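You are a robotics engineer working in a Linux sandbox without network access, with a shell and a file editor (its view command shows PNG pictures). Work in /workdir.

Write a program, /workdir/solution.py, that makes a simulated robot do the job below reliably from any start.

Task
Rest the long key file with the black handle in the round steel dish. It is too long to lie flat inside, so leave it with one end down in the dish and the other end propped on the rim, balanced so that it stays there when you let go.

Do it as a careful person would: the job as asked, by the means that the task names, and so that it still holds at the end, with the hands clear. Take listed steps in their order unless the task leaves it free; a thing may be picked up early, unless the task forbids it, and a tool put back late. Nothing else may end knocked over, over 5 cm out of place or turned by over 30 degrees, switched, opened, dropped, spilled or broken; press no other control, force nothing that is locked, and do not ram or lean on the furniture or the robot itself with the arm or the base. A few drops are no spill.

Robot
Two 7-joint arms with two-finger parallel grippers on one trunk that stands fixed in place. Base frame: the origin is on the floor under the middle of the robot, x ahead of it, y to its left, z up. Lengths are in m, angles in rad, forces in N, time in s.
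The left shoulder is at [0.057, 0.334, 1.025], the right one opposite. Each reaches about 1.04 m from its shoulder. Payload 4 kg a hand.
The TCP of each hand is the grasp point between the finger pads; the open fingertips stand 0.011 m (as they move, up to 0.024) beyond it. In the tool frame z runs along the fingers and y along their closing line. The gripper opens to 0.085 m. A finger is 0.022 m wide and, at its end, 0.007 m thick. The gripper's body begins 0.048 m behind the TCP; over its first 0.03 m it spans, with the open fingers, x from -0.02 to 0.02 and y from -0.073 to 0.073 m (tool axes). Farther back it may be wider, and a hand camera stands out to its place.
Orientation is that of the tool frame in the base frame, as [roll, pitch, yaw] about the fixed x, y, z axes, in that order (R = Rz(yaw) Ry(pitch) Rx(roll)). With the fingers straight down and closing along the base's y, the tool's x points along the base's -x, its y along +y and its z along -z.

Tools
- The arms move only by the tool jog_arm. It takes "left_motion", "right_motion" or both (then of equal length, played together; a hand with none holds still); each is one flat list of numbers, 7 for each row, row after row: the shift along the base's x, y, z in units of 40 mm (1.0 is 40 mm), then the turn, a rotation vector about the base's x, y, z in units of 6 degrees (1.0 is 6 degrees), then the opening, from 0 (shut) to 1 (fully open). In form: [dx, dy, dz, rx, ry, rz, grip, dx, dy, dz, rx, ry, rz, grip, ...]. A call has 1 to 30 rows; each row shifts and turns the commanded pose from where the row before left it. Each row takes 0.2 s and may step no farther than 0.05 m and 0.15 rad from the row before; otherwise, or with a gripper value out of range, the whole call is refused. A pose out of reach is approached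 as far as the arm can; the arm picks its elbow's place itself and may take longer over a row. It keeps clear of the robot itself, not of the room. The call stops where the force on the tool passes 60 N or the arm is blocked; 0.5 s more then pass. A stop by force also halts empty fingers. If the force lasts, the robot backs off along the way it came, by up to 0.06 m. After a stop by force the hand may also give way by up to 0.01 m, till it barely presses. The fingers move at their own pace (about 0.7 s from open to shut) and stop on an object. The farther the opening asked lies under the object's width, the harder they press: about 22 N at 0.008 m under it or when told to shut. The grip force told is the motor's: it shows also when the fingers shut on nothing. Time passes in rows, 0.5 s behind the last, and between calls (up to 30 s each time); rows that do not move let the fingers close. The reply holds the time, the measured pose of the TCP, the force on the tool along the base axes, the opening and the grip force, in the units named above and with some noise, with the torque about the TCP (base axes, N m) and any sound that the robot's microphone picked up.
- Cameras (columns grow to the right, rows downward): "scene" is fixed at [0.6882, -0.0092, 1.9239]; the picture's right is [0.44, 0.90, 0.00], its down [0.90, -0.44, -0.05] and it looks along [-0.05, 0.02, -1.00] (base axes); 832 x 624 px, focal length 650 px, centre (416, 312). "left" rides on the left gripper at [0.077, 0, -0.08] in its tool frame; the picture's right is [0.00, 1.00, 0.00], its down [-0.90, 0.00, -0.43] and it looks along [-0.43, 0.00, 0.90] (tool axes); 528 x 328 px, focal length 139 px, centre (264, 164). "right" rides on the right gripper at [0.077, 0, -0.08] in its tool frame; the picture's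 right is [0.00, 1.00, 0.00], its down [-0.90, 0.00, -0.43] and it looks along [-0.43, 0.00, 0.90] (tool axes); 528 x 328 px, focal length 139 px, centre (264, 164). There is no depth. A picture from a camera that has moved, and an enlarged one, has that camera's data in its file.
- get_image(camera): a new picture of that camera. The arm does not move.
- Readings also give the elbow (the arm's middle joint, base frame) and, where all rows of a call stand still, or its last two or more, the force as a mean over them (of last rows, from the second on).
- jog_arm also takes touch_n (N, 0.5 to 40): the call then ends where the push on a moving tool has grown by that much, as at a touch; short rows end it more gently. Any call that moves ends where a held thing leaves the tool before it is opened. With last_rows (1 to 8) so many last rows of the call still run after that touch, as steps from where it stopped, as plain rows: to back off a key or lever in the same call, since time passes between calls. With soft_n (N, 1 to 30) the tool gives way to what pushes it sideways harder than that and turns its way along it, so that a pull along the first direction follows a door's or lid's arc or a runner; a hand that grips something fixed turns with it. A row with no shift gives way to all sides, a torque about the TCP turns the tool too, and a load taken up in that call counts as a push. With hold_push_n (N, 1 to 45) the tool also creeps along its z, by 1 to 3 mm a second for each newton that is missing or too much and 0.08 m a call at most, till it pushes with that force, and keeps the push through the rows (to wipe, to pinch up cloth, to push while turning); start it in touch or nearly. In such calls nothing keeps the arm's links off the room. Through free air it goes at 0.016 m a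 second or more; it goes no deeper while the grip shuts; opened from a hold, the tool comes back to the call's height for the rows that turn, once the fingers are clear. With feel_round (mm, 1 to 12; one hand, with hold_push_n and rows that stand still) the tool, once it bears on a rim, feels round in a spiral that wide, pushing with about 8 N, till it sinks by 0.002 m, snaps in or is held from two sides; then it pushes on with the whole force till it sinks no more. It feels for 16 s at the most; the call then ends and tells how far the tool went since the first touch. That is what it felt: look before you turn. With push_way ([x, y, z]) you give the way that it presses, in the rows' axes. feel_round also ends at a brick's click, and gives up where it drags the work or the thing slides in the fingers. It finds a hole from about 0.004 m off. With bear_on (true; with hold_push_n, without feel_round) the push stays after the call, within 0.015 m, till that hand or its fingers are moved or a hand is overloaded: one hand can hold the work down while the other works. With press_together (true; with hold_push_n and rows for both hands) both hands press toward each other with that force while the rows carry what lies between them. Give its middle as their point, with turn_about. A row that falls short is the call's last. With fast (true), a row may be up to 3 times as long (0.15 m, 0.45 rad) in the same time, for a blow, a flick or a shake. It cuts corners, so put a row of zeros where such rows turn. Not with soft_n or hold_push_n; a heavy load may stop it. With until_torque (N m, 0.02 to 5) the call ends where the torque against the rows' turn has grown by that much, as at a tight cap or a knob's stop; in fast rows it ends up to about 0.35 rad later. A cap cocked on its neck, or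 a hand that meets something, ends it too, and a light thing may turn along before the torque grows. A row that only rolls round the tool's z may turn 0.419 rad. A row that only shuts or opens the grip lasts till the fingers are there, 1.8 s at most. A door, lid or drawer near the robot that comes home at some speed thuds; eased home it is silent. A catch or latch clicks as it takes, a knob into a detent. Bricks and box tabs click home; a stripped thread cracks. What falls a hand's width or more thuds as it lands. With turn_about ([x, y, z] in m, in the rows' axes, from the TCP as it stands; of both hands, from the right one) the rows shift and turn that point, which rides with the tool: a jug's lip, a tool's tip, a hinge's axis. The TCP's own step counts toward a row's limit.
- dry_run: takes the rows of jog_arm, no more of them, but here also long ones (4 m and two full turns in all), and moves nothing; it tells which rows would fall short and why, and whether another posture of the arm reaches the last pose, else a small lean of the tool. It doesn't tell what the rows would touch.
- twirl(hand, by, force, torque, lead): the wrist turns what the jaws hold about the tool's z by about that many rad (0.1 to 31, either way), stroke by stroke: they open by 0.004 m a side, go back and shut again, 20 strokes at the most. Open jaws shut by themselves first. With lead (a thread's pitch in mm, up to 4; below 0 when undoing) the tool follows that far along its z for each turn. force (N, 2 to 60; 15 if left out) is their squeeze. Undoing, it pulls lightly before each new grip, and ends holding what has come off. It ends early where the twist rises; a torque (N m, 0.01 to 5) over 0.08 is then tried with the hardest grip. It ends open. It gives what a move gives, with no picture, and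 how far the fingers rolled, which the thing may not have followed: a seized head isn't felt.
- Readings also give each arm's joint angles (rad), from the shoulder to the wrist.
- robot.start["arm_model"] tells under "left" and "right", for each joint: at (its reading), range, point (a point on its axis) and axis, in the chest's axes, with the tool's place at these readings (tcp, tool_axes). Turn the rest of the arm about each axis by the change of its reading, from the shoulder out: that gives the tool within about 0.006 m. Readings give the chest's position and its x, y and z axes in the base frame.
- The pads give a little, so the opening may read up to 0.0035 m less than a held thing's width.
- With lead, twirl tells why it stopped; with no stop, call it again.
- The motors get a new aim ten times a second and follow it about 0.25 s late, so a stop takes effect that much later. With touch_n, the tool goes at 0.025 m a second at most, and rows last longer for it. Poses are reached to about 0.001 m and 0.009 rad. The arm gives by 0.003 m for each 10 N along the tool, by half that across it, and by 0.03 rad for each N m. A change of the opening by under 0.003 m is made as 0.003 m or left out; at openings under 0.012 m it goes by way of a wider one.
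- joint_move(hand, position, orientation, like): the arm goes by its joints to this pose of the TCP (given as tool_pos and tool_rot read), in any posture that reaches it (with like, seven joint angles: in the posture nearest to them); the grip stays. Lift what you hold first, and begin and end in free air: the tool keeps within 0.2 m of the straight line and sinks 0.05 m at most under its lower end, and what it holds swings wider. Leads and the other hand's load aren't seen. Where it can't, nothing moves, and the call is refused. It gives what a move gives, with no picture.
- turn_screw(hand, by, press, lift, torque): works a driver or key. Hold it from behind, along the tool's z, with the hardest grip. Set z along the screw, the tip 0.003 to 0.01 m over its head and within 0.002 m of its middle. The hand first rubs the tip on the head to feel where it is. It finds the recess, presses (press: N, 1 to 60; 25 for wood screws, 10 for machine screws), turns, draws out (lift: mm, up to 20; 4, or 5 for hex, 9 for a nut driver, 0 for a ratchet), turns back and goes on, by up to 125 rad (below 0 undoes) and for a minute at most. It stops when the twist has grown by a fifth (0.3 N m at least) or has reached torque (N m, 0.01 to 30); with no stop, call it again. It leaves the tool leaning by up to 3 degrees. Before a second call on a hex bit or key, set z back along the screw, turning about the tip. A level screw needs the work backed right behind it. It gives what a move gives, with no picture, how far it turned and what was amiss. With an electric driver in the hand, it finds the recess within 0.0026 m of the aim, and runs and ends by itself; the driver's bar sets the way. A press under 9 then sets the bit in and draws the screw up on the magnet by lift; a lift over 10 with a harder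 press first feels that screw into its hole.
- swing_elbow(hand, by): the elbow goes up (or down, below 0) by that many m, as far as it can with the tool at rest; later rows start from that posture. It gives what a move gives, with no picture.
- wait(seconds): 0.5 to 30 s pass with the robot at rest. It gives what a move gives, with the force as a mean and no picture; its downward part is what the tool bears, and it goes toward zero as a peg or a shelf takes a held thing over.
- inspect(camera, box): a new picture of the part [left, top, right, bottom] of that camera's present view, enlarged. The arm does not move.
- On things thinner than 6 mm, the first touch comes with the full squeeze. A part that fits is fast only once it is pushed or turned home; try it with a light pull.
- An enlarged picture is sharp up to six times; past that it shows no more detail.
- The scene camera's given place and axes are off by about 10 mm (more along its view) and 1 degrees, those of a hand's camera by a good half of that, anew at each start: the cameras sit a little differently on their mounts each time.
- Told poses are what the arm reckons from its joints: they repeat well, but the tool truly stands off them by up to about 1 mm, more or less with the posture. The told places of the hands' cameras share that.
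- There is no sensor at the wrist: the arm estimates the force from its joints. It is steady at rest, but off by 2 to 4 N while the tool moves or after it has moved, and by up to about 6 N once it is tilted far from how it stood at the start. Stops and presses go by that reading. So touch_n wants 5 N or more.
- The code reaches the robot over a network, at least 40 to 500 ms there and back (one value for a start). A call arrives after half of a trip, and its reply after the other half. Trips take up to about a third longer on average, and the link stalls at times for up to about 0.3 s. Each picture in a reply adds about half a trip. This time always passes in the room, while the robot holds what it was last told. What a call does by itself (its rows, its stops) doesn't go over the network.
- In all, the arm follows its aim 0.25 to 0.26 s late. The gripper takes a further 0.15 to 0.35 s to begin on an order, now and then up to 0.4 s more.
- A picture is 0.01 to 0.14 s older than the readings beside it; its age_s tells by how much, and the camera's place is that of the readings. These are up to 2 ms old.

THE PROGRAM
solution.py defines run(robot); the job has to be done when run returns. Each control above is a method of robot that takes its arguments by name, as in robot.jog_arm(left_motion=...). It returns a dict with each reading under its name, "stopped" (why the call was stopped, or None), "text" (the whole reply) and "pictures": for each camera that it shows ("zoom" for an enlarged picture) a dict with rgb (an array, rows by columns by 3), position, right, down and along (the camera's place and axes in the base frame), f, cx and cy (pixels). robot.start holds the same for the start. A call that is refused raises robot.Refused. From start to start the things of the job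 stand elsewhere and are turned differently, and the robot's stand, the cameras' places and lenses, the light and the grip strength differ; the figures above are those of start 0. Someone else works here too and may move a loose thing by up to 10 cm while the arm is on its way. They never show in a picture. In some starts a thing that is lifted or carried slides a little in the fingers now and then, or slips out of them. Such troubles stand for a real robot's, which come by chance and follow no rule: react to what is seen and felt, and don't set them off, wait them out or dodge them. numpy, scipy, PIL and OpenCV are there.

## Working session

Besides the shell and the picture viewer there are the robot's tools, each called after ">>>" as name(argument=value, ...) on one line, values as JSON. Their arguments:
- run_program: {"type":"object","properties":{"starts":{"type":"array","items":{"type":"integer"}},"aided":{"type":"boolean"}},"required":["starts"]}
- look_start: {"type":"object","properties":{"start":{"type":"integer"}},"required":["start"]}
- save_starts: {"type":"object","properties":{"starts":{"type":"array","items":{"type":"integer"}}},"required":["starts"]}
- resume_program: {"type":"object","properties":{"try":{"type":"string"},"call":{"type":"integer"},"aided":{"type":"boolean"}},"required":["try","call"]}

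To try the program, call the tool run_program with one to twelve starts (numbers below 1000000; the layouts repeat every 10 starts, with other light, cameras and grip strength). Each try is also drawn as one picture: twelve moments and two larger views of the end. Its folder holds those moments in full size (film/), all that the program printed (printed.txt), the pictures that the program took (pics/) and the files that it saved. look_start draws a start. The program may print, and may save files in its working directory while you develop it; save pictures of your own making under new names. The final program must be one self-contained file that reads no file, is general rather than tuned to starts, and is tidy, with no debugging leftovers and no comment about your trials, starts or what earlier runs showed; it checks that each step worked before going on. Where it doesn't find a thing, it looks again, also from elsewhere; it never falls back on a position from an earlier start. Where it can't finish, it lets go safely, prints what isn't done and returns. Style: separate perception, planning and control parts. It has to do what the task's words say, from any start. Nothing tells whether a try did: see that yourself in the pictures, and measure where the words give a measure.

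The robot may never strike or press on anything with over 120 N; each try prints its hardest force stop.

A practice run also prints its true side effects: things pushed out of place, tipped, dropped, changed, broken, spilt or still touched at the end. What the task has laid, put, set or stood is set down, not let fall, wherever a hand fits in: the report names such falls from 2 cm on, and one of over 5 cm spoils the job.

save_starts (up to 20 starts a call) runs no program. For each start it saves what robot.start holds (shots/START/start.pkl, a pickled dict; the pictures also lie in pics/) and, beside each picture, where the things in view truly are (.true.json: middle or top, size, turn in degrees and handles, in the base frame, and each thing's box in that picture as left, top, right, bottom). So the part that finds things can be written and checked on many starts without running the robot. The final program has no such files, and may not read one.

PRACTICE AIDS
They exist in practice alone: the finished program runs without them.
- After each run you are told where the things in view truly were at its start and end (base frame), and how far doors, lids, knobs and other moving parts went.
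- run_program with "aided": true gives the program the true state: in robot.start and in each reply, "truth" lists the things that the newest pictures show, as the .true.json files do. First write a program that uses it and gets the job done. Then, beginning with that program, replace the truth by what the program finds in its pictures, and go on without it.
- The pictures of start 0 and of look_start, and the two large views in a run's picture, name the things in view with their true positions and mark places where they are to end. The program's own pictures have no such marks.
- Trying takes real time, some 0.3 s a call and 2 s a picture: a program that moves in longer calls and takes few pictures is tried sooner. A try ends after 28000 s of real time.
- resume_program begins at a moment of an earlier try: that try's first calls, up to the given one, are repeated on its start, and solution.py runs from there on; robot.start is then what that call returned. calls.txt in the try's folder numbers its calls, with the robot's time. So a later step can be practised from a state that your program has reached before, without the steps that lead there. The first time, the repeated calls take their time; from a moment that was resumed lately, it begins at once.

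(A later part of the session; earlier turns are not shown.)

```bash
cd /workdir && ls && cat build.sh && wc -l parts/* && cat parts/1_head.py parts/3_planning.py
```

```text
__pycache__
build.sh
dev
parts
pics
runs
shots
solution.py
start0
tmp
#!/bin/sh
cd /workdir; cat parts/[1-5]_*.py > dev/P.py; cat dev/P.py "$@" > solution.py; python -m py_compile solution.py; wc -l dev/P.py
  155 parts/1_head.py
  410 parts/2_perception.py
  238 parts/3_planning.py
  130 parts/4_control.py
  264 parts/5_job.py
 1197 total
"""Rest the key file in the steel dish: handle down on the floor, blade on the rim.

The handle is the heavy end, so this way round the file's weight bears inside the dish.

Poses are 4x4 matrices in the base frame. The file's own frame lies at its balance
point in the handle, with x toward the tip and z across the flat of the blade. The
dish's own frame lies in the middle of its foot.
"""

import itertools
from contextlib import suppress
from dataclasses import dataclass, field, replace

import cv2
import numpy as np
from numpy.linalg import inv, norm
from scipy import ndimage
from scipy.spatial.transform import Rotation

# ----------------------------------------------------------------------------
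# Shapes (m)
# ----------------------------------------------------------------------------

BUTT_X, SHOULDER_X, TAPER_X, TIP_X = -0.065, 0.025, 0.135, 0.160
FILE_LENGTH = TIP_X - BUTT_X
HANDLE_WIDTH, HANDLE_HEIGHT, HANDLE_ROUNDING = 0.018, 0.015, 0.006
BLADE_WIDTH, TIP_WIDTH, BLADE_THICKNESS = 0.012, 0.004, 0.0025

RIM_RADIUS, RIM_HEIGHT = 0.075, 0.0415
FLOOR_RADIUS, FLOOR_HEIGHT = 0.063, 0.014

FULL_OPENING = 0.085
PAD_HALF_WIDTH, PAD_THICKNESS = 0.011, 0.007
OPEN_FINGERTIP, SHUT_FINGERTIP, PALM_Z = 0.011, 0.024, -0.048

USUAL_BENCH_HEIGHT = 0.85   # only sets the scale of a search; heights are measured

UP = np.array([0.0, 0.0, 1.0])
IDENTITY = np.eye(4)


# ----------------------------------------------------------------------------
# Geometry
# ----------------------------------------------------------------------------

def frame(position, rotation=IDENTITY[:3, :3]):
    """Pose(s) from position(s) and rotation matrices."""
    position = np.asarray(position, float)
    pose = np.zeros(np.broadcast_shapes(position.shape[:-1], rotation.shape[:-2]) + (4, 4))
    pose[..., :3, :3] = rotation
    pose[..., :3, 3] = position
    pose[..., 3, 3] = 1.0
    return pose


def attitude(heading, pitch=0.0, roll=0.0):
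    """Rotation(s) whose x axis points along heading and rises by pitch."""
    angles = np.stack(np.broadcast_arrays(heading, np.negative(pitch), roll), axis=-1)
    matrices = Rotation.from_euler("ZYX", angles.reshape(-1, 3)).as_matrix()
    return matrices.reshape(angles.shape[:-1] + (3, 3))


def place_of(pose):
    return pose[..., :3, 3]


def heading_of(pose):
    return np.arctan2(pose[..., 1, 0], pose[..., 0, 0])


def pitch_of(pose):
    return np.arcsin(np.clip(pose[..., 2, 0], -1.0, 1.0))


def bearing(vector):
    return np.arctan2(vector[..., 1], vector[..., 0])


def wrap(angle):
    return (angle + np.pi) % (2 * np.pi) - np.pi


def apply(pose, points):
    """A list of points given in pose(s), expressed in the parent frame."""
    return np.asarray(points) @ np.swapaxes(pose[..., :3, :3], -1, -2) + pose[..., None, :3, 3]


def raised(pose, height):
    return frame(height * UP) @ pose


def ring(radius, height, count=72):
    angles = np.linspace(0, 2 * np.pi, count, endpoint=False)
    return np.column_stack([radius * np.cos(angles), radius * np.sin(angles), np.full(count, height)])


def unrolled(pose):
    """The pose with its y axis made level."""
    return frame(place_of(pose), attitude(heading_of(pose), pitch_of(pose)))


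def file_axis(pose, count=2):
    """Points along the file from its butt to its tip."""
    return apply(pose, np.outer(np.linspace(BUTT_X, TIP_X, count), [1.0, 0.0, 0.0]))


def file_between(butt, tip):
    """Pose of an unrolled file laid through two points and centred between them."""
    direction = (tip - butt) / norm(tip - butt)
    origin = (butt + tip) / 2 - direction * (BUTT_X + TIP_X) / 2
    return frame(origin, attitude(bearing(direction), np.arcsin(direction[2])))


def underside(file, stations):
    """How far the file's underside lies below its axis at these places along it."""
    flat = abs(file[2, 2]) > abs(file[2, 1])
    handle, blade = (HANDLE_HEIGHT, BLADE_THICKNESS) if flat else (HANDLE_WIDTH, BLADE_WIDTH)
    return np.where(np.less(stations, SHOULDER_X), handle, blade) / 2


def from_middle(dish, points):
    """Level distance of points from the middle of the dish."""
    return norm(points[..., :2] - dish[:2, 3], axis=-1)


def ground_under(points, dish, margin=0.0):
    """Height of the dish's floor, its rim or the bench under points; margin swells the rim."""
    beyond_rim = from_middle(dish, points) - RIM_RADIUS
    return dish[2, 3] + np.select([beyond_rim < -0.003 - 1.5 * margin, beyond_rim < margin],
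                                  [FLOOR_HEIGHT, RIM_HEIGHT + margin], 0.0)


def settled(file, dish):
    """The pose in which the file comes to rest on whatever lies straight under it."""
    stations = np.linspace(BUTT_X + HANDLE_ROUNDING, TIP_X, 120)
    points = apply(file, np.outer(stations, [1.0, 0.0, 0.0]))
    least = ground_under(points, dish) + underside(file, stations)
    pitches = np.radians(np.arange(-40, 40.1, 0.25))
    heights = np.max(least - np.outer(np.sin(pitches), stations), axis=1)
    rest = frame([*file[:2, 3], heights.min()], attitude(heading_of(file), pitches[heights.argmin()]))
    return rest @ inv(unrolled(file)) @ file


def fingertip(opening):
    """How far the fingertips stand beyond the TCP."""
    return SHUT_FINGERTIP - (SHUT_FINGERTIP - OPEN_FINGERTIP) * (opening / FULL_OPENING) ** 2.5


def finger_back(opening, z):
    """How far the outside of a finger and its linkage stands from the tool's axis at z."""
    behind = fingertip(opening) - z
    thickness = np.interp(behind, [0, 0.025, 0.04, 0.085], [PAD_THICKNESS, 0.012, 0.031, 0.056])
    return np.minimum(opening / 2 + thickness, 0.075)


# ----------------------------------------------------------------------------
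# Planning
# ----------------------------------------------------------------------------

STRADDLE = 0.034          # opening at which the fingers are well clear of the handle
BITE = 0.006              # how far the fingertips reach below the file's axis
BUTT_FROM_WALL = 0.003
BLADE_LIFT = np.radians(4)   # lets the butt land first, since a push on the rim tips the dish
SKEWS = np.radians([0, -15, 15, -30, 30, -45, 45])
REGRASP_COST, IDLE_ARM_COST, SKEW_COST = 0.6, 0.25, 1.0


def penalty(value, free, full):
    """Zero on the good side of free, one at full, and growing beyond."""
    return np.maximum((value - free) / (full - free), 0.0) ** 2


class Arm:
    """What an arm reaches with its elbow up."""

    LEAST_SLACK = 0.015

    def __init__(self, start, side):
        model = start["arm_model"][side]
        chest = frame(start["chest position"], np.transpose(start["chest axes"]))
        base, shoulder, _, elbow, _, wrist, _, tcp = apply(chest, [*model["point"], model["tcp"]])
        self.side = side
        self.shoulder = np.append(base[:2], shoulder[2])
        self.span = norm(elbow - shoulder) + norm(wrist - elbow)
        self.hand_length = norm(tcp - wrist)

        aside = np.radians(50) * np.sign(base[1])
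        self.parking = frame(self.shoulder + attitude(aside) @ [0.42, 0, 0.14], attitude(aside, 0, np.pi))
        self.parking_joints = [-abs(aside), 0.25, 0.0, 1.3, 0.0, 1.6, 0.0]

    def lookouts(self, bench):
        """Poses from which the hand camera overlooks this arm's side of the bench."""
        headings = np.radians([10, -15, -40]) * np.sign(self.shoulder[1])
        places = self.shoulder * [1, 1, 0] + attitude(headings) @ [0.58, 0, bench + 0.2]
        return frame(places, attitude(headings, np.radians(35), np.pi))

    def to_wrist(self, tool):
        return place_of(tool) - self.hand_length * tool[..., :3, 2] - self.shoulder

    def twist(self, tool):
        """How far the last joint is turned from its middle."""
        return wrap(heading_of(tool) - bearing(self.to_wrist(tool)))

    def turn(self, tool, goal):
        """Change of heading from tool to goal, the way round that the last joint allows."""
        return (bearing(self.to_wrist(goal)) + self.twist(goal)
                - bearing(self.to_wrist(tool)) - self.twist(tool))

    def within_reach(self, tool):
        """The pose drawn level toward the shoulder as far as is needed."""
        wrist = self.to_wrist(tool)
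        radius = np.sqrt((self.span - self.LEAST_SLACK) ** 2 - wrist[2] ** 2)
        return frame(min(radius / norm(wrist[:2]) - 1, 0) * wrist * [1, 1, 0]) @ tool

    def strain(self, tools):
        """Cost of working at these poses; infinite where the arm can't."""
        wrists = self.to_wrist(raised(tools, 0.04))
        slack = self.span - norm(wrists, axis=-1)
        twist = np.degrees(np.abs(self.twist(tools)))
        leaning_out = np.sum(tools[..., :2, 2] * wrists[..., :2], axis=-1) / norm(wrists, axis=-1)
        possible = (slack > self.LEAST_SLACK) & (twist < 150) & (leaning_out > -0.3)
        return np.where(possible, penalty(slack, 0.06, 0.01) + penalty(twist, 90, 170), np.inf)


def grip_choices():
    """Tool poses in the frame of the unrolled file, their places along it, and their costs.

    Best is a nearly upright grip at the balance point with the camera toward the tip.
    The blade is gripped only to bring out a file whose handle the fingers can't get at.
    """
    facing, lean, station = np.transpose(list(itertools.product(
        (0, np.pi), np.radians([0, 10, 20, 30, 40, 48]),
        (-0.045, -0.03, -0.015, 0.0, 0.01, 0.06, 0.08, 0.1, 0.12))))
    tips = np.column_stack([station, 0 * station, PAD_HALF_WIDTH * np.sin(lean) - BITE])
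    grips = frame(tips, attitude(facing, lean, np.pi)) @ frame(-SHUT_FINGERTIP * UP)
    off_balance = np.where(station < SHOULDER_X, (station / 0.04) ** 2, 1 + station / 0.1)
    return grips, station, ((np.degrees(lean) - 12) / 30) ** 2 + off_balance + 0.4 * (facing > 0)


def straddle_for(grip):
    """Opening with which the fingers go down round the file; wider where they stand askew."""
    sine, cosine = np.abs(grip[:2, 1])
    return STRADDLE / cosine + 2 * PAD_HALF_WIDTH * sine


def gripper_points(opening):
    """Points on the fingers and on the gripper's body, fingertips first."""
    tip = fingertip(opening)
    fingers = [[x, side * y, z] for z in np.arange(tip, -0.08, -0.012)
               for y in (opening / 2, finger_back(opening, z))
               for x in (-PAD_HALF_WIDTH, PAD_HALF_WIDTH) for side in (-1, 1)]
    body = itertools.product((-0.062, 0.1), (-0.03, 0.0, 0.03), (-0.078, -0.1, -0.12))
    return np.array([*fingers, *body])


GRIPS, GRIP_STATIONS, GRIP_COSTS = grip_choices()
GRIPPER = gripper_points(STRADDLE)
FINGERTIPS = GRIPPER[:8]


def rest_poses(file, dish):
    """Poses all round the dish in which the unrolled file is let go."""
    roll = inv(unrolled(file)) @ file
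    rest = unrolled(settled(dish @ frame([BUTT_FROM_WALL - FLOOR_RADIUS - BUTT_X, 0, 0]) @ roll, dish))
    rest = rest @ frame([BUTT_X, 0, 0], attitude(0, BLADE_LIFT)) @ frame([-BUTT_X, 0, 0])
    return frame(place_of(dish), attitude(np.radians(np.arange(0, 360, 7.5)))) @ inv(dish) @ rest


def rests_in_dish(file, dish):
    """Is the butt down on the floor, the weight inside, and the blade out over the rim?"""
    butt, tip = file_axis(file)
    return (from_middle(dish, butt) < FLOOR_RADIUS + 0.006 and butt[2] < dish[2, 3] + RIM_HEIGHT - 0.008
            and from_middle(dish, place_of(file)) < 0.6 * RIM_RADIUS
            and from_middle(dish, tip) > RIM_RADIUS and tip[2] > dish[2, 3] + RIM_HEIGHT)


@dataclass
class Transfer:
    cost: float
    side: str
    grip: np.ndarray     # the tool's pose in the frame of the unrolled file
    target: np.ndarray   # where the unrolled file is let go
    into_dish: bool


class Planner:
    """Plans how the file gets into the dish: at once, or by a new grip at a free spot.

    Each new grip makes the next one dearer, so that the file is not passed round forever.
    """

    def __init__(self, arms, bench_map, file, dish, regrasps):
        self.arms, self.distance, self.file, self.dish = arms, bench_map.distance, unrolled(file), dish
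        self.lying = unrolled(settled(file, dish))
        self.rests = rest_poses(file, dish)
        self.spots, self.spot_costs = self.free_spots(dish[2, 3] + underside(file, 0.0))
        onward = np.min([GRIP_COSTS + arm.strain(self.spots[:, None] @ GRIPS)
                         + self.rest_costs(arm, GRIPS).min(axis=0) for arm in arms], axis=(0, 2))
        self.dish_in_reach = np.isfinite(onward).any()
        self.spot_costs += REGRASP_COST * 3 ** regrasps + np.minimum(onward, 100.0)

    def free_spots(self, height):
        """The best poses in which to lay the file on the bench, and their costs."""
        places = GRID[::12, ::12].reshape(-1, 2)
        places = np.column_stack([places, np.full(len(places), height)])
        places = places[(np.abs(places[:, 1]) < 0.3) & (places[:, 0] < 0.85)]
        spots = frame(places[:, None], attitude(np.radians(np.arange(-90, 91, 15)))).reshape(-1, 4, 4)
        lines = file_axis(spots, 9)
        costs = np.max(penalty(self.distance("edge", lines) + np.linspace(0, 0.04, 9), 0.08, 0.02)
                       + penalty(self.distance("things", lines), 0.05, 0.0)
                       + penalty(from_middle(self.dish, lines) - RIM_RADIUS, 0.09, 0.03), axis=1)
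        good = costs < costs.min() + 0.5
        return spots[good], costs[good]

    def crowding(self, tools, gripper=GRIPPER):
        """Cost of the gripper's nearness to the dish and to tall things."""
        points = apply(tools, gripper)
        return np.max(penalty(points[..., 2] - ground_under(points, self.dish, 0.006), 0.0, -0.005)
                      + penalty(self.distance("tall", points), 0.06, 0.02), axis=-1)

    def rest_costs(self, arm, grips):
        """Cost of each rest in the dish with each grip."""
        tools = self.rests[:, None] @ grips
        blades = file_axis(self.rests, 9)[:, 5:]
        overhang = np.max(penalty(self.distance("edge", blades), 0.02, -0.12)
                          + penalty(self.distance("things", blades), 0.02, -0.04)
                          + penalty(self.distance("tall", blades), 0.08, 0.02), axis=1)
        blade_unseen = grips[:, 0, 0] < 0
        costs = arm.strain(tools) + self.crowding(tools) + overhang[:, None] + 0.8 * blade_unseen
        by_handle = apply(grips, FINGERTIPS)[..., 0].min(axis=1) < SHOULDER_X
        return np.where(by_handle, costs, np.inf)

    def route_costs(self, targets, turns):
        """Cost of swinging the file to each target, for its length and for what it passes."""
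        shares = np.linspace(0, 1, 12)[:, None]
        ways = place_of(targets) - place_of(self.file)
        lines = file_axis(frame(place_of(self.file) + shares[..., None] * ways,
                                attitude(heading_of(self.file) + shares * turns)), 5)
        hazards = np.max(penalty(self.distance("tall", lines), 0.06, 0.02)
                         + penalty(self.distance("edge", lines), 0.0, -0.2), axis=2)
        return (hazards.max(axis=0) - hazards[[0, -1]].max(axis=0)
                + 0.3 * norm(ways, axis=-1) + 0.06 * np.abs(turns))

    def best_transfer(self, arm, grips, grip_costs, into_dish):
        targets = self.rests if into_dish else self.spots
        costs = grip_costs + (self.rest_costs(arm, grips) if into_dish else
                              self.spot_costs[:, None] + arm.strain(targets[:, None] @ grips))
        grips = grips[costs.argmin(axis=1)]
        turns = arm.turn(self.file @ grips, targets @ grips)
        costs = costs.min(axis=1) + self.route_costs(targets, turns)
        best = costs.argmin()
        return Transfer(costs[best], arm.side, grips[best], targets[best], into_dish)

    def pickups(self, skew, near_map, snags):
        """Transfers that begin with the fingers this far askew to the lying file.

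        Shutting swivels the file into line, so a hand can lean out to one that lies far off.
        """
        swivel = frame([0, 0, 0], attitude(skew))
        tools, gripper = self.lying @ swivel @ GRIPS, gripper_points(straddle_for(swivel))
        tips = apply(tools, gripper[:len(FINGERTIPS)])
        landing = near_map.distance("things", tips).min(axis=1)
        costs = GRIP_COSTS + self.crowding(tools, gripper) + np.minimum(penalty(landing, 0.008, -0.002), 1)
        for snag in snags:
            costs += penalty(norm(tips.mean(axis=1)[:, :2] - snag[:2], axis=1), 0.04, 0.0)
        if skew:
            swept = file_axis(self.lying @ frame([0, 0, 0], attitude(np.linspace(0, skew, 6))), 16)
            room = np.minimum(near_map.distance("things", swept), from_middle(self.dish, swept) - RIM_RADIUS)
            costs += np.where(GRIP_STATIONS == 0, SKEW_COST + 2 * abs(skew), np.inf)
            costs += np.sum(room.min(axis=1) < BLADE_WIDTH / 2)
        for arm, into_dish in itertools.product(self.arms, (True, False)):
            transfer = self.best_transfer(arm, GRIPS, costs + arm.strain(tools), into_dish)
            yield replace(transfer, grip=swivel @ transfer.grip)

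    def for_lying_file(self, near_map, snags, side_at_work=None):
        """The best way to take the file and set it down, or None. Snags are where grasps failed."""
        if not self.dish_in_reach:
            return None
        return cheapest(replace(pickup, cost=pickup.cost + IDLE_ARM_COST * (pickup.side != side_at_work))
                        for skew in SKEWS for pickup in self.pickups(skew, near_map, snags))

    def for_held_file(self, arm, tool, dish_allowed):
        """The best place to set the file down from the present grip, or None."""
        grips = np.array([inv(self.file) @ tool])
        return cheapest(self.best_transfer(arm, grips, 0.0, into_dish)
                        for into_dish in {dish_allowed, False})


def cheapest(transfers):
    best = min(transfers, key=lambda transfer: transfer.cost)
    return best if np.isfinite(best.cost) else None
```

```bash
cd /workdir && cat parts/4_control.py parts/5_job.py
```

```text
# ----------------------------------------------------------------------------
# Control
# ----------------------------------------------------------------------------

ROW_SHIFT, ROW_TURN, MOST_ROWS = 0.04, np.radians(6), 30
STRIDE, SLOW, CREEP = 0.04, 0.004, 0.001   # m for each row


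class Setback(Exception):
    """A step has not worked, and the job needs a fresh look."""


class Hand:
    """Moves one gripper and looks through its camera."""

    def __init__(self, robot, side):
        self.robot, self.side = robot, side
        self.arm = Arm(robot.start, side)
        self.opening = FULL_OPENING   # as asked for; width is as measured
        self.read(robot.start)
        view = View(robot.start["pictures"][side])
        self.camera_in_tool = inv(self.pose) @ view.pose
        self.pad_box = view.box_around(apply(self.pose, np.vstack(pad_edges())))
        self.mount = Fit(IDENTITY, 0.5)

    def read(self, reply):
        rotation = Rotation.from_euler("xyz", reply[f"{self.side}_tool_rot"]).as_matrix()
        self.pose = frame(reply[f"{self.side}_tool_pos"], rotation)
        self.width = reply[f"{self.side}_width"]

    def holds_file(self):
        return self.opening == 0 and BLADE_THICKNESS / 3 < self.width < HANDLE_WIDTH + 0.003

    def calibrate(self):
        """Find how the camera sits from a picture of the open pads, unless that is well known."""
        if self.mount.support < 0.8 and self.opening == FULL_OPENING:
            picture = self.robot.inspect(camera=self.side, box=self.pad_box)["pictures"]["zoom"]
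            self.mount = max(self.mount, fit_mount(View(picture), self.camera_in_tool))

    def look(self):
        self.calibrate()
        picture = self.robot.get_image(camera=self.side)["pictures"][self.side]
        return HandView(picture, self.mount.pose, self.camera_in_tool, self.width)

    def follow(self, poses, **options):
        """Jog through the poses, one to a row. Returns why the arm stopped early, or None."""
        rows, holding = [], self.holds_file()
        for before, after in zip([self.pose, *poses], poses):
            turn = Rotation.from_matrix(after[:3, :3] @ before[:3, :3].T).as_rotvec()
            rows.append([*(place_of(after) - place_of(before)) / ROW_SHIFT, *turn / ROW_TURN,
                         self.opening / FULL_OPENING])
        for first in range(0, len(rows), MOST_ROWS):
            options[f"{self.side}_motion"] = np.ravel(rows[first:first + MOST_ROWS]).tolist()
            try:
                reply = self.robot.jog_arm(**options)
            except self.robot.Refused as refusal:
                raise Setback(f"the {self.side} arm refused a move ({refusal})") from refusal
            self.read(reply)
            if holding and not self.holds_file():
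                raise Setback("the file has slipped out of the fingers")
            if reply["stopped"]:
                return reply["stopped"]
        return None

    def path_to(self, goal, step, eased=False):
        """Poses on the straight way to goal, at most step apart."""
        way, turn = place_of(goal) - place_of(self.pose), self.arm.turn(self.pose, goal)
        tilt = Rotation.from_matrix((attitude(turn) @ self.pose[:3, :3]).T @ goal[:3, :3]).as_rotvec()
        count = max(norm(way) / step, np.hypot(turn, norm(tilt)) / 0.12)
        shares = np.linspace(0, 1, int(count * (1.5 if eased else 1)) + 2)[1:]
        if eased:
            shares = shares ** 2 * (3 - 2 * shares)
        return [self.arm.within_reach(frame(
            place_of(self.pose) + share * way,
            attitude(share * turn) @ self.pose[:3, :3] @ Rotation.from_rotvec(share * tilt).as_matrix()))
            for share in shares]

    def move(self, goal):
        """Go straight through free air, as near to goal as the arm reaches."""
        path = self.path_to(goal, STRIDE, eased=True)
        stopped = self.follow(path)
        if stopped:
            raise Setback(f"the {self.side} arm was stopped ({stopped})")
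        if np.abs(apply(self.pose, GRIPPER) - apply(path[-1], GRIPPER)).max() > 0.015:
            raise Setback(f"the {self.side} arm fell short")

    def rise_to(self, height):
        if self.pose[2, 3] < height - 0.015:
            self.move(raised(self.pose, height - self.pose[2, 3]))

    def move_over(self, goal, clearance):
        """Go to a pose above goal without sweeping across lower than that."""
        above = raised(goal, clearance)
        self.rise_to(above[2, 3])
        self.move(above)

    def feel_to(self, goal, step=SLOW):
        """Go slowly to goal. Returns whether something was touched on the way.

        The force reading wanders, so a touch counts when it comes twice at one place.
        """
        touches = []
        while self.follow(self.path_to(goal, CREEP if touches else step), touch_n=6):
            if len(touches) == 3 or touches and norm(place_of(self.pose) - touches[-1]) < 0.0015:
                return True
            touches.append(place_of(self.pose))
        return False

    def set_opening(self, opening):
        if opening != self.opening:
            self.opening = opening
            self.follow([self.pose] * 3)

    def park(self):
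        """Go out of the cameras' and the other arm's way, into a posture with room to every side."""
        with suppress(self.robot.Refused):
            self.read(self.robot.joint_move(
                hand=self.side, position=place_of(self.arm.parking).tolist(),
                orientation=Rotation.from_matrix(self.arm.parking[:3, :3]).as_euler("xyz").tolist(),
                like=self.arm.parking_joints))

    def withdraw(self, height):
        """Take the empty hand straight up to this height, and then aside."""
        with suppress(Setback):
            self.rise_to(height)
            self.opening = FULL_OPENING
            self.move(self.arm.parking)
        self.park()


# ----------------------------------------------------------------------------
# The job
# ----------------------------------------------------------------------------

LOOK_HEIGHT, POISE_HEIGHT = 0.09, 0.03   # of the hand over its grip
CARRY_HEIGHT = RIM_HEIGHT + 0.035        # of the file's lower end over the bench
TRAVEL_HEIGHT = 0.14                     # of the empty hand over the bench
MOST_ROUNDS, MOST_LOOKS = 10, 5


def displacement(file, other):
    """How far the ends of two file poses lie apart, seen from above."""
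    return norm(file_axis(file)[:, :2] - file_axis(other)[:, :2], axis=1).max()


class Job:
    """Goes in rounds: survey the bench, take the file, set it down at its next place."""

    def __init__(self, robot):
        self.robot = robot
        self.hands = {side: Hand(robot, side) for side in ("left", "right")}
        self.hand = None      # the hand that is out over the bench
        self.file = None      # where the file lies
        self.in_hand = None   # how it sits in the tool's frame while it is held
        self.dish = self.map = None
        self.scene_shift = np.zeros(3)
        self.touch_heights = []
        self.snags = []       # where the fingertips were when a grasp failed
        self.regrasps = 0
        self.laid = False     # whether the file was last let go, on purpose, in the dish

    @property
    def bench(self):
        return min(self.touch_heights, default=USUAL_BENCH_HEIGHT)

    @property
    def held_file(self):
        return self.hand.pose @ self.in_hand

    @property
    def done(self):
        return self.laid and rests_in_dish(self.file, self.dish)

    def planner(self, file):
        arms = [hand.arm for hand in self.hands.values()]
        return Planner(arms, self.map, file, self.dish, self.regrasps)

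    def use(self, hand):
        """Make this hand, or none, the one that is out over the bench."""
        leaving, self.hand = self.hand, hand
        if leaving not in (None, hand):
            leaving.withdraw(self.bench + TRAVEL_HEIGHT)

    # Surveying

    def scene_view(self):
        picture = self.robot.get_image(camera="scene")["pictures"]["scene"]
        return View({**picture, "position": picture["position"] + self.scene_shift})

    def more_views(self):
        yield self.scene_view()
        for hand in self.hands.values():
            self.use(hand)
            for lookout in hand.arm.lookouts(self.bench):
                hand.move(lookout)
                yield hand.look()

    def search(self, name, find, first_view):
        for view in itertools.chain([first_view], self.more_views()):
            pose = find(view)
            if pose is not None:
                return pose, view
        raise Setback(f"the {name} is not to be seen")

    def survey(self):
        """Find dish, file and free room afresh, with the hands out of the way."""
        self.use(None)
        scene = self.scene_view()
        self.dish, _ = self.search("dish", lambda view: find_dish(view, self.bench), scene)
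        file, view = self.search("file", lambda view: find_file(view, self.dish), scene)
        self.file = frame(view.at_height(place_of(file), settled(file, self.dish)[2, 3]), file[:3, :3])
        self.map = BenchMap(scene, self.file, self.dish)

    # Taking the file

    def update_file(self, view):
        """Update the lying file, and a dish near it, from a close view. Returns the larger error."""
        old_file, old_dish = self.file, self.dish
        if from_middle(old_dish, file_axis(old_file, 9)).min() < NEARBY:
            dish = find_dish(view, self.bench, old_dish)
            self.dish = old_dish if dish is None else dish
        file = find_file(view, self.dish, old_file)
        if file is None:
            raise Setback("the hand camera does not find the file")
        self.file = seen_at_rest(view, file, self.dish) if self.touch_heights else file
        return max(displacement(self.file, old_file), from_middle(self.dish, place_of(old_dish)))

    def plan_pickup(self, near_map):
        side_at_work = None if self.hand is None else self.hand.side
        transfer = self.planner(self.file).for_lying_file(near_map, self.snags, side_at_work)
        if transfer is None:
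            raise Setback("the file or the dish is out of reach")
        return transfer

    def poise(self):
        """Bring the best hand to just above the file. Returns its grip, or None if all is done."""
        near_map = self.map
        for _ in range(MOST_LOOKS):
            transfer = self.plan_pickup(near_map)
            hand = self.hands[transfer.side]
            self.use(hand)
            hand.move_over(unrolled(self.file) @ transfer.grip, LOOK_HEIGHT)
            hand.set_opening(FULL_OPENING)

            view = hand.look()
            shift = self.map.align_with(view, self.bench)
            self.scene_shift += shift
            self.dish = frame(shift) @ self.dish
            error = self.update_file(view)
            if self.done:
                return None
            near_map = BenchMap(view, self.file, self.dish)
            transfer = self.plan_pickup(near_map)
            if error > 0.05 or transfer.side != hand.side:
                continue

            grasp = unrolled(self.file) @ transfer.grip
            hand.opening = straddle_for(transfer.grip)
            hand.move(raised(grasp, 2 * POISE_HEIGHT))
            if not hand.feel_to(raised(grasp, POISE_HEIGHT)) and self.update_file(hand.look()) < 0.006:
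                return transfer.grip
        raise Setback("the hand does not get over the file")

    def grasp(self, grip):
        """Go down round the file until the fingertips touch, ease off, and shut."""
        hand, grasp = self.hand, unrolled(self.file) @ grip
        hand.move(raised(grasp, POISE_HEIGHT))
        self.laid = False
        self.snags.append(apply(grasp, FINGERTIPS).mean(axis=0))   # until the grasp is proved
        overshoot = 0.004 if self.touch_heights else 0.012
        if hand.feel_to(raised(grasp, 0.006)) or hand.feel_to(raised(grasp, -overshoot), CREEP):
            if hand.pose[2, 3] > grasp[2, 3] + 0.008:
                raise Setback("the fingers met something above the file")
            self.touch_heights.append(apply(hand.pose, FINGERTIPS)[:, 2].min())
            hand.move(raised(hand.pose, 0.002))
        hand.set_opening(0.0)
        self.in_hand = inv(hand.pose) @ self.file
        if not hand.holds_file():
            raise Setback("the fingers missed the file")
        self.snags.clear()

    # Setting it down

    def tool_for(self, file):
        """Where the holding hand must be for the unrolled file to have this pose."""
        return file @ inv(unrolled(self.held_file)) @ self.hand.pose

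    def carry_over(self, file):
        lift = self.bench + CARRY_HEIGHT - file_axis(file)[:, 2].min()
        self.hand.move(self.tool_for(raised(file, lift)))

    def update_held_file(self):
        """Look how the file sits in the fingers. Returns the view."""
        view = self.hand.look()
        file = find_held_file(view, self.held_file)
        if file is None:
            raise Setback("the hand camera does not find the held file")
        self.in_hand = inv(self.hand.pose) @ file
        return view

    def update_dish(self, view):
        """Find the dish under the hand, drawing back if the gripper hides it."""
        dish = find_dish(view, self.bench, self.dish)
        if dish is None:
            back = frame(attitude(heading_of(self.hand.pose)) @ [-RIM_RADIUS, 0, 0])
            self.carry_over(unrolled(self.held_file))
            self.carry_over(back @ unrolled(self.held_file))
            dish = find_dish(self.update_held_file(), self.bench, self.dish)
        if dish is None:
            raise Setback("the hand camera does not find the dish")
        self.dish = dish

    def on_course(self, transfer):
        """Look again, let the target follow the dish, and tell if the file is still over it."""
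        view = self.update_held_file()
        if transfer.into_dish:
            in_dish = inv(self.dish) @ transfer.target
            self.update_dish(view)
            transfer.target = self.dish @ in_dish
        return displacement(self.held_file, transfer.target) < 0.015

    def lower(self, transfer):
        """Take the file down until it touches. Returns whether it touched where it should."""
        hand = self.hand
        if hand.feel_to(self.tool_for(raised(transfer.target, 0.012))) or not self.on_course(transfer):
            return False
        touched = (hand.feel_to(self.tool_for(raised(transfer.target, 0.006)), CREEP)
                   or hand.feel_to(self.tool_for(raised(transfer.target, -0.02)), CREEP))
        return touched and self.held_file[2, 3] < transfer.target[2, 3] + 0.008

    def deliver(self, dish_allowed=True):
        """Carry the held file to its next place, set it down by touch and let go."""
        hand = self.hand
        for _ in range(MOST_LOOKS):
            self.carry_over(unrolled(self.held_file))
            self.update_held_file()
            transfer = self.planner(self.held_file).for_held_file(hand.arm, hand.pose, dish_allowed)
            if transfer is None:
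                break
            self.carry_over(transfer.target)
            if self.on_course(transfer) and self.lower(transfer):
                hand.set_opening(STRADDLE)
                self.laid = transfer.into_dish
                self.regrasps += not transfer.into_dish
                return
        raise Setback("no place was found to set the file down")

    def let_go(self):
        """Empty the hand that is out, without letting anything fall."""
        hand = self.hand
        if hand is None or hand.opening > 0:
            return
        with suppress(Setback):
            if hand.holds_file():
                self.deliver(dish_allowed=False)
        with suppress(Setback):
            if hand.holds_file():
                hand.feel_to(raised(hand.pose, self.bench - hand.pose[2, 3]), CREEP)
        hand.set_opening(STRADDLE)

    # The rounds

    def perform(self):
        """Returns None when the job is done, or else what stood in the way."""
        for hand in self.hands.values():
            hand.calibrate()
            hand.park()
            hand.calibrate()
        trouble = None
        for rounds_left in reversed(range(MOST_ROUNDS)):
            try:
                self.survey()
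                grip = self.poise() if rounds_left and not self.done else None
                if self.done:
                    return None
                if grip is not None:
                    self.grasp(grip)
                    self.deliver()
                    trouble = "it was not seen to stay there"
            except Setback as setback:
                trouble = str(setback)
                print(f"Setback: {trouble}.")
                self.let_go()
        return trouble


def run(robot):
    job = Job(robot)
    trouble = job.perform()
    job.use(None)
    if trouble is None:
        print("Done: the file rests with its handle in the dish and its blade on the rim.")
    else:
        print(f"Not done: the file does not rest in the dish; {trouble}.")
```

```bash
cd /workdir && cat parts/2_perception.py
```

```text
# ----------------------------------------------------------------------------
# Perception
# ----------------------------------------------------------------------------

NEARBY = 0.2   # how far from its expected place a thing is still looked for
CELL = 0.002
GRID = np.stack(np.meshgrid(np.arange(0.30, 1.20, CELL), np.arange(-0.85, 0.85, CELL),
                            indexing="ij"), axis=-1)


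def disc(diameter):
    cells = int(diameter / CELL) | 1
    return cv2.getStructuringElement(cv2.MORPH_ELLIPSE, (cells, cells))


def sample(image, pixels):
    return cv2.remap(image, pixels.astype(np.float32), None, cv2.INTER_LINEAR,
                     borderMode=cv2.BORDER_REPLICATE)


class View:
    """A picture with its camera. Wood is warm and light; steel and plastic are neutral."""

    RANGE = np.inf   # level distance up to which things can be told apart

    def __init__(self, picture, mount_error=IDENTITY):
        axes = np.column_stack([picture["right"], picture["down"], picture["along"]])
        self.pose = frame(picture["position"], Rotation.from_matrix(axes).as_matrix()) @ mount_error
        self.focal = picture["f"]
        self.centre = np.array([picture["cx"], picture["cy"]]) - 0.5
        self.size = np.array(picture["rgb"].shape[1::-1])
        red, green, blue = cv2.split(np.log(picture["rgb"].astype(np.float32) + 12))
        self.warmth = red - blue
        self.greenness = green - (red + blue) / 2
        self.woodiness = np.minimum(self.warmth, np.percentile(self.warmth, 90))
        self.lightness = self.woodiness + 0.6 * np.maximum(red, blue)

    def project(self, points):
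        local = (points - place_of(self.pose)) @ self.pose[:3, :3]
        return self.centre + self.focal * local[..., :2] / np.maximum(local[..., 2:], 0.01)

    def shows(self, points):
        pixels = self.project(points)
        return np.all((pixels > 1) & (pixels < self.size - 2), axis=-1)

    def at_height(self, point, height):
        """Slide a point along its line of sight to the given height."""
        eye = place_of(self.pose)
        return eye + (point - eye) * (height - eye[2]) / (point[2] - eye[2])

    def from_above(self, image, height):
        """The image laid out on the level grid at this height, and which cells are in sight."""
        cells = np.dstack([GRID, np.full(GRID.shape[:2], height)])
        return sample(image, self.project(cells)), self.shows(cells)

    def box_around(self, points, margin=1.25):
        """A part of the picture, of the picture's shape, that holds the points."""
        pixels = np.clip(self.project(points), 0, self.size)
        low, high = pixels.min(axis=0), pixels.max(axis=0)
        extent = self.size * np.clip(margin * np.max((high - low) / self.size), 1 / 5, 1)
        corner = np.clip((low + high - extent) / 2, 0, self.size - extent)
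        return [int(value) for value in (*corner, *(corner + extent))]


class HandView(View):
    """The view of a hand camera, part of which its own gripper hides."""

    RANGE = 0.38

    def __init__(self, picture, mount_error, camera_in_tool, opening):
        super().__init__(picture, mount_error)
        self.eye = place_of(camera_in_tool @ mount_error)
        self.tool = self.pose @ inv(camera_in_tool @ mount_error)
        self.opening = opening

    def shows(self, points):
        rays = (points - place_of(self.pose)) @ self.tool[:3, :3]
        visible = super().shows(points)
        for face in np.linspace(-PAD_HALF_WIDTH, PAD_HALF_WIDTH, 4):
            share = (self.eye[0] - face) / np.maximum(-rays[..., 0], 1e-6)
            y, z = np.abs(self.eye[1] + share * rays[..., 1]), self.eye[2] + share * rays[..., 2]
            within = (z < fingertip(self.opening)) & (y < finger_back(self.opening, z))
            between = (z > PALM_Z) & (y < self.opening / 2)
            visible &= (share > 1) | ~within | between
        return visible


def file_solids():
    """Corners of the handle and the blade. The handle's sheen makes it look thinner than it is."""
    signs = np.array(list(itertools.product((-1, 1), repeat=3)))
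    octant = np.array([d for d in itertools.product(range(4), repeat=3) if sum(d) == 3], float)
    octant /= norm(octant, axis=1, keepdims=True)
    core = np.array([SHOULDER_X - BUTT_X, HANDLE_WIDTH, HANDLE_HEIGHT]) / 2 - HANDLE_ROUNDING
    handle = (signs[:, None] * (core + (HANDLE_ROUNDING - 0.0009) * octant)).reshape(-1, 3)
    handle[:, 0] += (SHOULDER_X + BUTT_X) / 2
    sections = (SHOULDER_X, BLADE_WIDTH), (TAPER_X, BLADE_WIDTH), (TIP_X, TIP_WIDTH)
    blade = np.array([[x, y * width / 2, z * BLADE_THICKNESS / 2]
                      for x, width in sections for y in (-1, 1) for z in (-1, 1)])
    return handle, blade


FILE_SOLIDS = file_solids()
RIM = ring(RIM_RADIUS, RIM_HEIGHT)
DISH_SOLID = np.vstack([RIM, ring(FLOOR_RADIUS, 0.0)])


def silhouette(view, pose, solid):
    """Closed line round a convex solid, clockwise in the picture."""
    pixels = view.project(apply(pose, solid)).astype(np.float32)
    corners = cv2.convexHull(pixels, returnPoints=False)[:, 0]
    return solid[np.append(corners, corners[0])]


def file_outline(view, pose):
    return view.lightness, [silhouette(view, pose, solid) for solid in FILE_SOLIDS]


def dish_outline(view, pose):
    return view.woodiness, [silhouette(view, pose, RIM)]


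def pad_edges():
    """Edges of the open finger pads that a hand camera sees against the background."""
    right = np.array([[-0.0111, 0.043, -0.021], [-0.0111, 0.043, 0.008], [-0.008, 0.043, 0.0108],
                      [0.007, 0.043, 0.0108], [0.0091, 0.0435, 0.0097], [0.0091, 0.048, 0.0097],
                      [0.0113, 0.0491, 0.008], [0.0113, 0.0491, 0.002]])
    return [right, right[::-1] * [1, -1, 1]]


def outline_samples(view, pose, lines, spacing=3.0):
    """Evenly spread model points on the lines, with their outward normals in the picture."""
    points, normals = [], []
    for line in lines:
        steps = np.diff(view.project(apply(pose, line)), axis=0)
        lengths = norm(steps, axis=1) + 1e-9
        ends = np.cumsum(lengths)
        stations = np.arange(0, ends[-1], max(spacing, ends[-1] / 400))
        index = np.searchsorted(ends, stations)
        rest = ((ends[index] - stations) / lengths[index])[:, None]
        points.append(line[index] * rest + line[index + 1] * (1 - rest))
        normals.append(steps[index, ::-1] * [1, -1] / lengths[index, None])
    return np.vstack(points), np.vstack(normals)


def edge_offsets(image, pixels, normals, reach):
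    """Distance along each normal to the steepest rise within reach, and whether it is an edge."""
    offsets = np.arange(-reach - 2, reach + 2.25, 0.5)
    rays = pixels[:, None] + offsets[:, None] * normals[:, None]
    tangents = (normals[:, ::-1] * [1, -1])[:, None]
    profiles = np.mean([sample(image, rays + side * tangents) for side in (-1.5, 0, 1.5)], axis=0)
    slopes = 2 * ndimage.gaussian_filter1d(profiles, 2.0, axis=1, order=1)[:, 4:-4]
    best = slopes.argmax(axis=1)
    inner = np.clip(best, 1, slopes.shape[1] - 2)
    before, peak, after = (slopes[np.arange(len(best)), inner + k] for k in (-1, 0, 1))
    fine = 0.25 * (after - before) / np.maximum(2 * peak - before - after, 1e-6)
    return offsets[inner + 4] + np.clip(fine, -0.5, 0.5), (best == inner) & (peak > 0.025)


@dataclass(order=True)
class Fit:
    pose: np.ndarray = field(compare=False)
    support: float   # share of the outline that lies on edges of the picture


def fit_outline(view, outline, guess, spread, first_reach=0.010, hidden_weight=0.25):
    """Move a model from guess until its outline lies on the picture's edges.

    spread is how far the guess may be off along (m) and about (rad) its own axes.
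    hidden_weight is how much a hidden part of the outline counts against the fit.
    A seventh unknown takes up the even swelling of an outline by blur, in pixels.
    """
    stiffness = np.diag(1 / np.square([*spread, 0.3]))
    scale = view.focal / max(apply(inv(view.pose), [place_of(guess)])[0, 2], 0.1)
    change, pose = np.zeros(7), guess
    for shrink in (1, 1, 0.6, 0.6, 0.35, 0.2, 0.1, 0.1):
        reach = max(first_reach * shrink * scale, 3.0)
        image, lines = outline(view, pose)
        points, normals = outline_samples(view, pose, lines)
        pixels = view.project(apply(pose, points))
        offsets, found = edge_offsets(image, pixels, normals, reach)
        visible = view.shows(apply(pose, points))
        found &= visible
        offsets -= change[6]

        slopes = np.column_stack([
            np.sum((view.project(apply(pose, points + step)) - pixels) * normals, axis=1) / 1e-5
            for step in 1e-5 * np.eye(3)])
        jacobian = np.column_stack([slopes, np.cross(points, slopes), np.ones(len(points))])
        weighted = jacobian.T * found / ((reach / 3) ** 2 + offsets ** 2)
        change += np.linalg.solve(weighted @ jacobian + stiffness,
                                  weighted @ offsets - stiffness @ change)
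        pose = guess @ frame(change[:3], Rotation.from_rotvec(change[3:6]).as_matrix())
    matched = np.sum(found & (np.abs(offsets) < 1.0))
    return Fit(pose, matched / np.where(visible, 1.0, hidden_weight).sum())


def best_pose(fits, least_support):
    return max([Fit(None, least_support), *fits]).pose


def peaks(view, score, least, count=3):
    """Cells of the highest separate peaks of a score over the grid, within the camera's range."""
    score = np.where(norm(GRID - view.pose[:2, 3], axis=2) < view.RANGE, score, -np.inf)
    for _ in range(count):
        cell = np.unravel_index(score.argmax(), score.shape)
        if score[cell] < least:
            return
        yield cell
        score[norm(GRID - GRID[cell], axis=2) < 0.06] = -np.inf


def bar_kernel(angle):
    """Responds to a dark line as long as the file with nothing dark beside or beyond it."""
    span = np.arange(-75, 76) * CELL
    along = np.abs(span[:, None] * np.cos(angle) + span * np.sin(angle))
    across = np.abs(span * np.cos(angle) - span[:, None] * np.sin(angle))
    half = FILE_LENGTH / 2
    bar = (along < half) & (across < 0.003)
    beside = (along < half) & (np.abs(across - 0.024) < 0.003)
    beyond = (np.abs(along - half - 0.02) < 0.014) & (across < 0.003)
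    return (bar / bar.sum() - beside / beside.sum() - 0.4 * beyond / beyond.sum()).astype(np.float32)


def file_candidates(view, bench):
    """Pairs of end points of dark bars that could be the file."""
    height = bench + HANDLE_HEIGHT / 2
    lightness, visible = view.from_above(view.lightness, height)
    dark = cv2.morphologyEx(lightness, cv2.MORPH_BLACKHAT, disc(0.04))
    dark = np.clip(dark / 0.25 - 0.6, 0, 1) * visible
    angles = np.radians(np.arange(0, 180, 3))
    score, turn = np.full(dark.shape, -1.0, np.float32), np.zeros(dark.shape)
    for angle in angles:
        response = cv2.filter2D(dark, -1, bar_kernel(angle), borderType=cv2.BORDER_CONSTANT)
        turn[response > score] = angle
        score = np.maximum(score, response)
    for cell in peaks(view, score, 0.4):
        half = attitude(turn[cell])[:, 0] * FILE_LENGTH / 2
        yield np.append(GRID[cell], height) + np.array([-half, half])


def dish_candidates(view, bench):
    """Poses of circles of the rim's size with steel inside and wood outside."""
    woodiness, visible = view.from_above(view.woodiness, bench + RIM_HEIGHT)
    slope = np.array(np.gradient(cv2.GaussianBlur(woodiness, (0, 0), 1.5)))
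    slope *= visible / np.maximum(norm(slope, axis=0), 0.04)
    spokes = np.mgrid[-42:43, -42:43] * CELL
    rim = np.abs(norm(spokes, axis=0) - RIM_RADIUS) < CELL
    kernels = (spokes * rim / (RIM_RADIUS * rim.sum())).astype(np.float32)
    score = sum(cv2.filter2D(slope[k], -1, kernels[k]) for k in (0, 1))
    for cell in peaks(view, score, 0.25):
        yield frame(np.append(GRID[cell], bench))


def seen_at_rest(view, file, dish):
    """A file at rest whose ends lie on the same lines of sight as this one's."""
    ends, roll = file_axis(file), inv(unrolled(file)) @ file
    for _ in range(3):
        heights = file_axis(settled(file, dish))[:, 2]
        file = file_between(*map(view.at_height, ends, heights)) @ roll
    return file


def file_guesses(view, dish):
    """Poses for each dark bar: either way round, flat or on edge, and near the dish propped up."""
    for ends in file_candidates(view, dish[2, 3]):
        lifts = [(0.0, 0.0)]
        if from_middle(dish, np.linspace(*ends)).min() < 2 * RIM_RADIUS:
            lifts += [(0.04, 0.04), (0.014, 0.055), (0.055, 0.014), (0.0, 0.08), (0.08, 0.0)]
        for pair, lift, roll in itertools.product((ends, ends[::-1]), lifts, (0.0, np.pi / 2)):
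            file = file_between(*map(view.at_height, pair, pair[:, 2] + lift))
            yield seen_at_rest(view, file @ frame([0, 0, 0], attitude(0, 0, roll)), dish)


def worth_trying(guesses, expected):
    """The guesses without repeats; given an expected pose, that and those near it."""
    kept = [] if expected is None else [expected]
    for guess in guesses:
        near = expected is None or norm(place_of(guess) - place_of(expected)) < NEARBY
        if near and not any(np.allclose(guess, other, atol=0.01) for other in kept):
            kept.append(guess)
    return kept


def find_file(view, dish, expected=None):
    """Pose of the file lying on the bench or the dish, or None."""
    def fit(guess):
        return fit_outline(view, file_outline, guess, [0.02, 0.02, 0.007, 0.01, 0.01, 0.2])

    guesses = worth_trying(file_guesses(view, dish), expected)
    if not guesses:
        return None
    best = max(map(fit, guesses))
    if best.support < 0.9:   # the sides may match while the ends don't
        best = max(best, *(fit(seen_at_rest(view, best.pose @ frame([slide, 0, 0]), dish))
                           for slide in np.linspace(-0.1, 0.1, 15)))
    return best_pose([best], 0.68)


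def find_held_file(view, expected):
    """Pose of the file between shut fingers, where it can only have slid and pivoted, or None."""
    upright = unrolled(expected)
    roll = inv(upright) @ expected

    def outline(view, pose):
        image, lines = file_outline(view, pose @ roll)
        return image, [apply(roll, line) for line in lines]

    spread = [0.02, 0.002, 0.002, 0.01, 0.2, 0.02]
    guesses = [upright @ frame([slide, 0, 0], attitude(0, pivot))
               for slide in (0, -0.012, 0.012) for pivot in (0, -0.2, 0.2, -0.45, 0.45)]
    pose = best_pose((fit_outline(view, outline, guess, spread, 0.007, 0.1) for guess in guesses), 0.45)
    return None if pose is None else pose @ roll


def find_dish(view, bench, expected=None):
    """Pose of the dish standing on the bench, or None."""
    guesses = worth_trying(dish_candidates(view, bench), expected)
    spread = [0.02, 0.02, 0.01, 1e-4, 1e-4, 1e-4]
    pose = best_pose((fit_outline(view, dish_outline, guess, spread) for guess in guesses), 0.42)
    return None if pose is None else frame(view.at_height(place_of(pose), bench))


def fit_mount(view, camera_in_tool):
    """How a hand camera really sits, as a pose in its told frame, from where it sees the pads."""
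    edges = [apply(inv(camera_in_tool), line) for line in pad_edges()]
    spread = [0.006, 0.006, 0.008, 0.008, 0.008, 0.008]
    shifts = itertools.product((0, -0.007, 0.007), (0, -0.007, 0.007), (0, -0.01, 0.01))
    fit = max(fit_outline(view, lambda *_: (view.lightness, edges), view.pose @ frame(shift),
                          spread, 0.006) for shift in shifts)
    return Fit(inv(fit.pose) @ view.pose, fit.support)


def signed_distance(region):
    """Distance of each cell from the region; below zero inside it."""
    def to_nearest(cells):
        return np.minimum(cv2.distanceTransform((~cells).astype(np.uint8), cv2.DIST_L2, 5) * CELL, 1.0)
    return to_nearest(region) - to_nearest(~region)


def opened(region, diameter):
    """The parts of a region that a disc fits into."""
    return cv2.morphologyEx(region.astype(np.uint8), cv2.MORPH_OPEN, disc(diameter)) > 0


def cell_of(points):
    """Grid cells of points as (column, row)."""
    cells = np.rint((points[..., :2] - GRID[0, 0]) / CELL).astype(np.int32)
    return np.clip(cells, 0, np.array(GRID.shape[:2]) - 1)[..., ::-1]


def bench_pattern(view, bench):
    """The fine light and dark marks on the bench, from above."""
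    colours, visible = view.from_above(np.dstack([view.warmth, view.lightness]), bench)
    detail = cv2.GaussianBlur(colours, (0, 0), 1) - cv2.GaussianBlur(colours, (0, 0), 3)
    return np.clip(detail / 0.006, -1, 1) * (signed_distance(~visible) > 0.015)[..., None]


class BenchMap:
    """Distances to the bench's edge and to what stands on it, besides the file and the dish.

    One picture shows no heights, so whatever is broad counts as tall.
    """

    def __init__(self, view, file, dish):
        bench = dish[2, 3]
        colours = cv2.GaussianBlur(np.dstack([view.warmth, view.greenness]), (0, 0), 1)
        colours, visible = view.from_above(colours, bench)
        known = np.zeros(visible.shape, np.uint8)
        for pose, solid in zip((file, file, dish), (*FILE_SOLIDS, DISH_SOLID)):
            covered = np.array([view.at_height(point, bench) for point in apply(pose, solid)])
            cv2.fillConvexPoly(known, cv2.convexHull(cell_of(covered)), 1)
        from_known = signed_distance(known > 0)
        known = from_known < 0.005

        beside_known = np.argsort(from_known[visible & ~known])[:8000]
        wood_colour = np.median(colours[visible & ~known][beside_known], axis=0)
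        wood = visible & (norm((colours - wood_colour) / [0.2, 0.08], axis=2) < 1)
        labels, _ = ndimage.label(opened(wood | known, 0.02))
        top = np.argwhere(labels == np.bincount(labels[labels > 0]).argmax())[:, ::-1]
        top = cv2.fillConvexPoly(np.zeros(wood.shape, np.uint8), cv2.convexHull(top), 1)
        to_edge = signed_distance(top == 0)

        things = opened((to_edge > 0.008) & visible & ~known & ~opened(wood, 0.009), 0.005)
        labels, _ = ndimage.label(things)
        areas = np.bincount(labels.ravel())[labels] * CELL ** 2
        cut_off = np.isin(labels, labels[signed_distance(~visible) < 0.015])
        tall = things & (areas > np.where(cut_off, 0.0008, 0.003))

        self.distances = {"edge": to_edge, "things": signed_distance(things),
                          "tall": signed_distance(tall)}
        self.pattern = bench_pattern(view, bench) * (from_known > 0.02)[..., None]
        self.shift = np.zeros(3)

    def distance(self, to, points):
        columns, rows = np.moveaxis(cell_of(points - self.shift), -1, 0)
        return self.distances[to][rows, columns]

    def align_with(self, view, bench):
        """Shift the map onto what a more exact camera sees. Returns by how much."""
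        reach = int(0.09 / CELL)
        match = cv2.matchTemplate(bench_pattern(view, bench), self.pattern[reach:-reach, reach:-reach],
                                  cv2.TM_CCORR)
        match -= cv2.GaussianBlur(match, (0, 0), 8)
        before = self.shift
        if match.max() > 6 * match.std():
            cells = np.subtract(np.unravel_index(match.argmax(), match.shape), reach)
            self.shift = np.append(cells * CELL, 0)
        return self.shift - before
```

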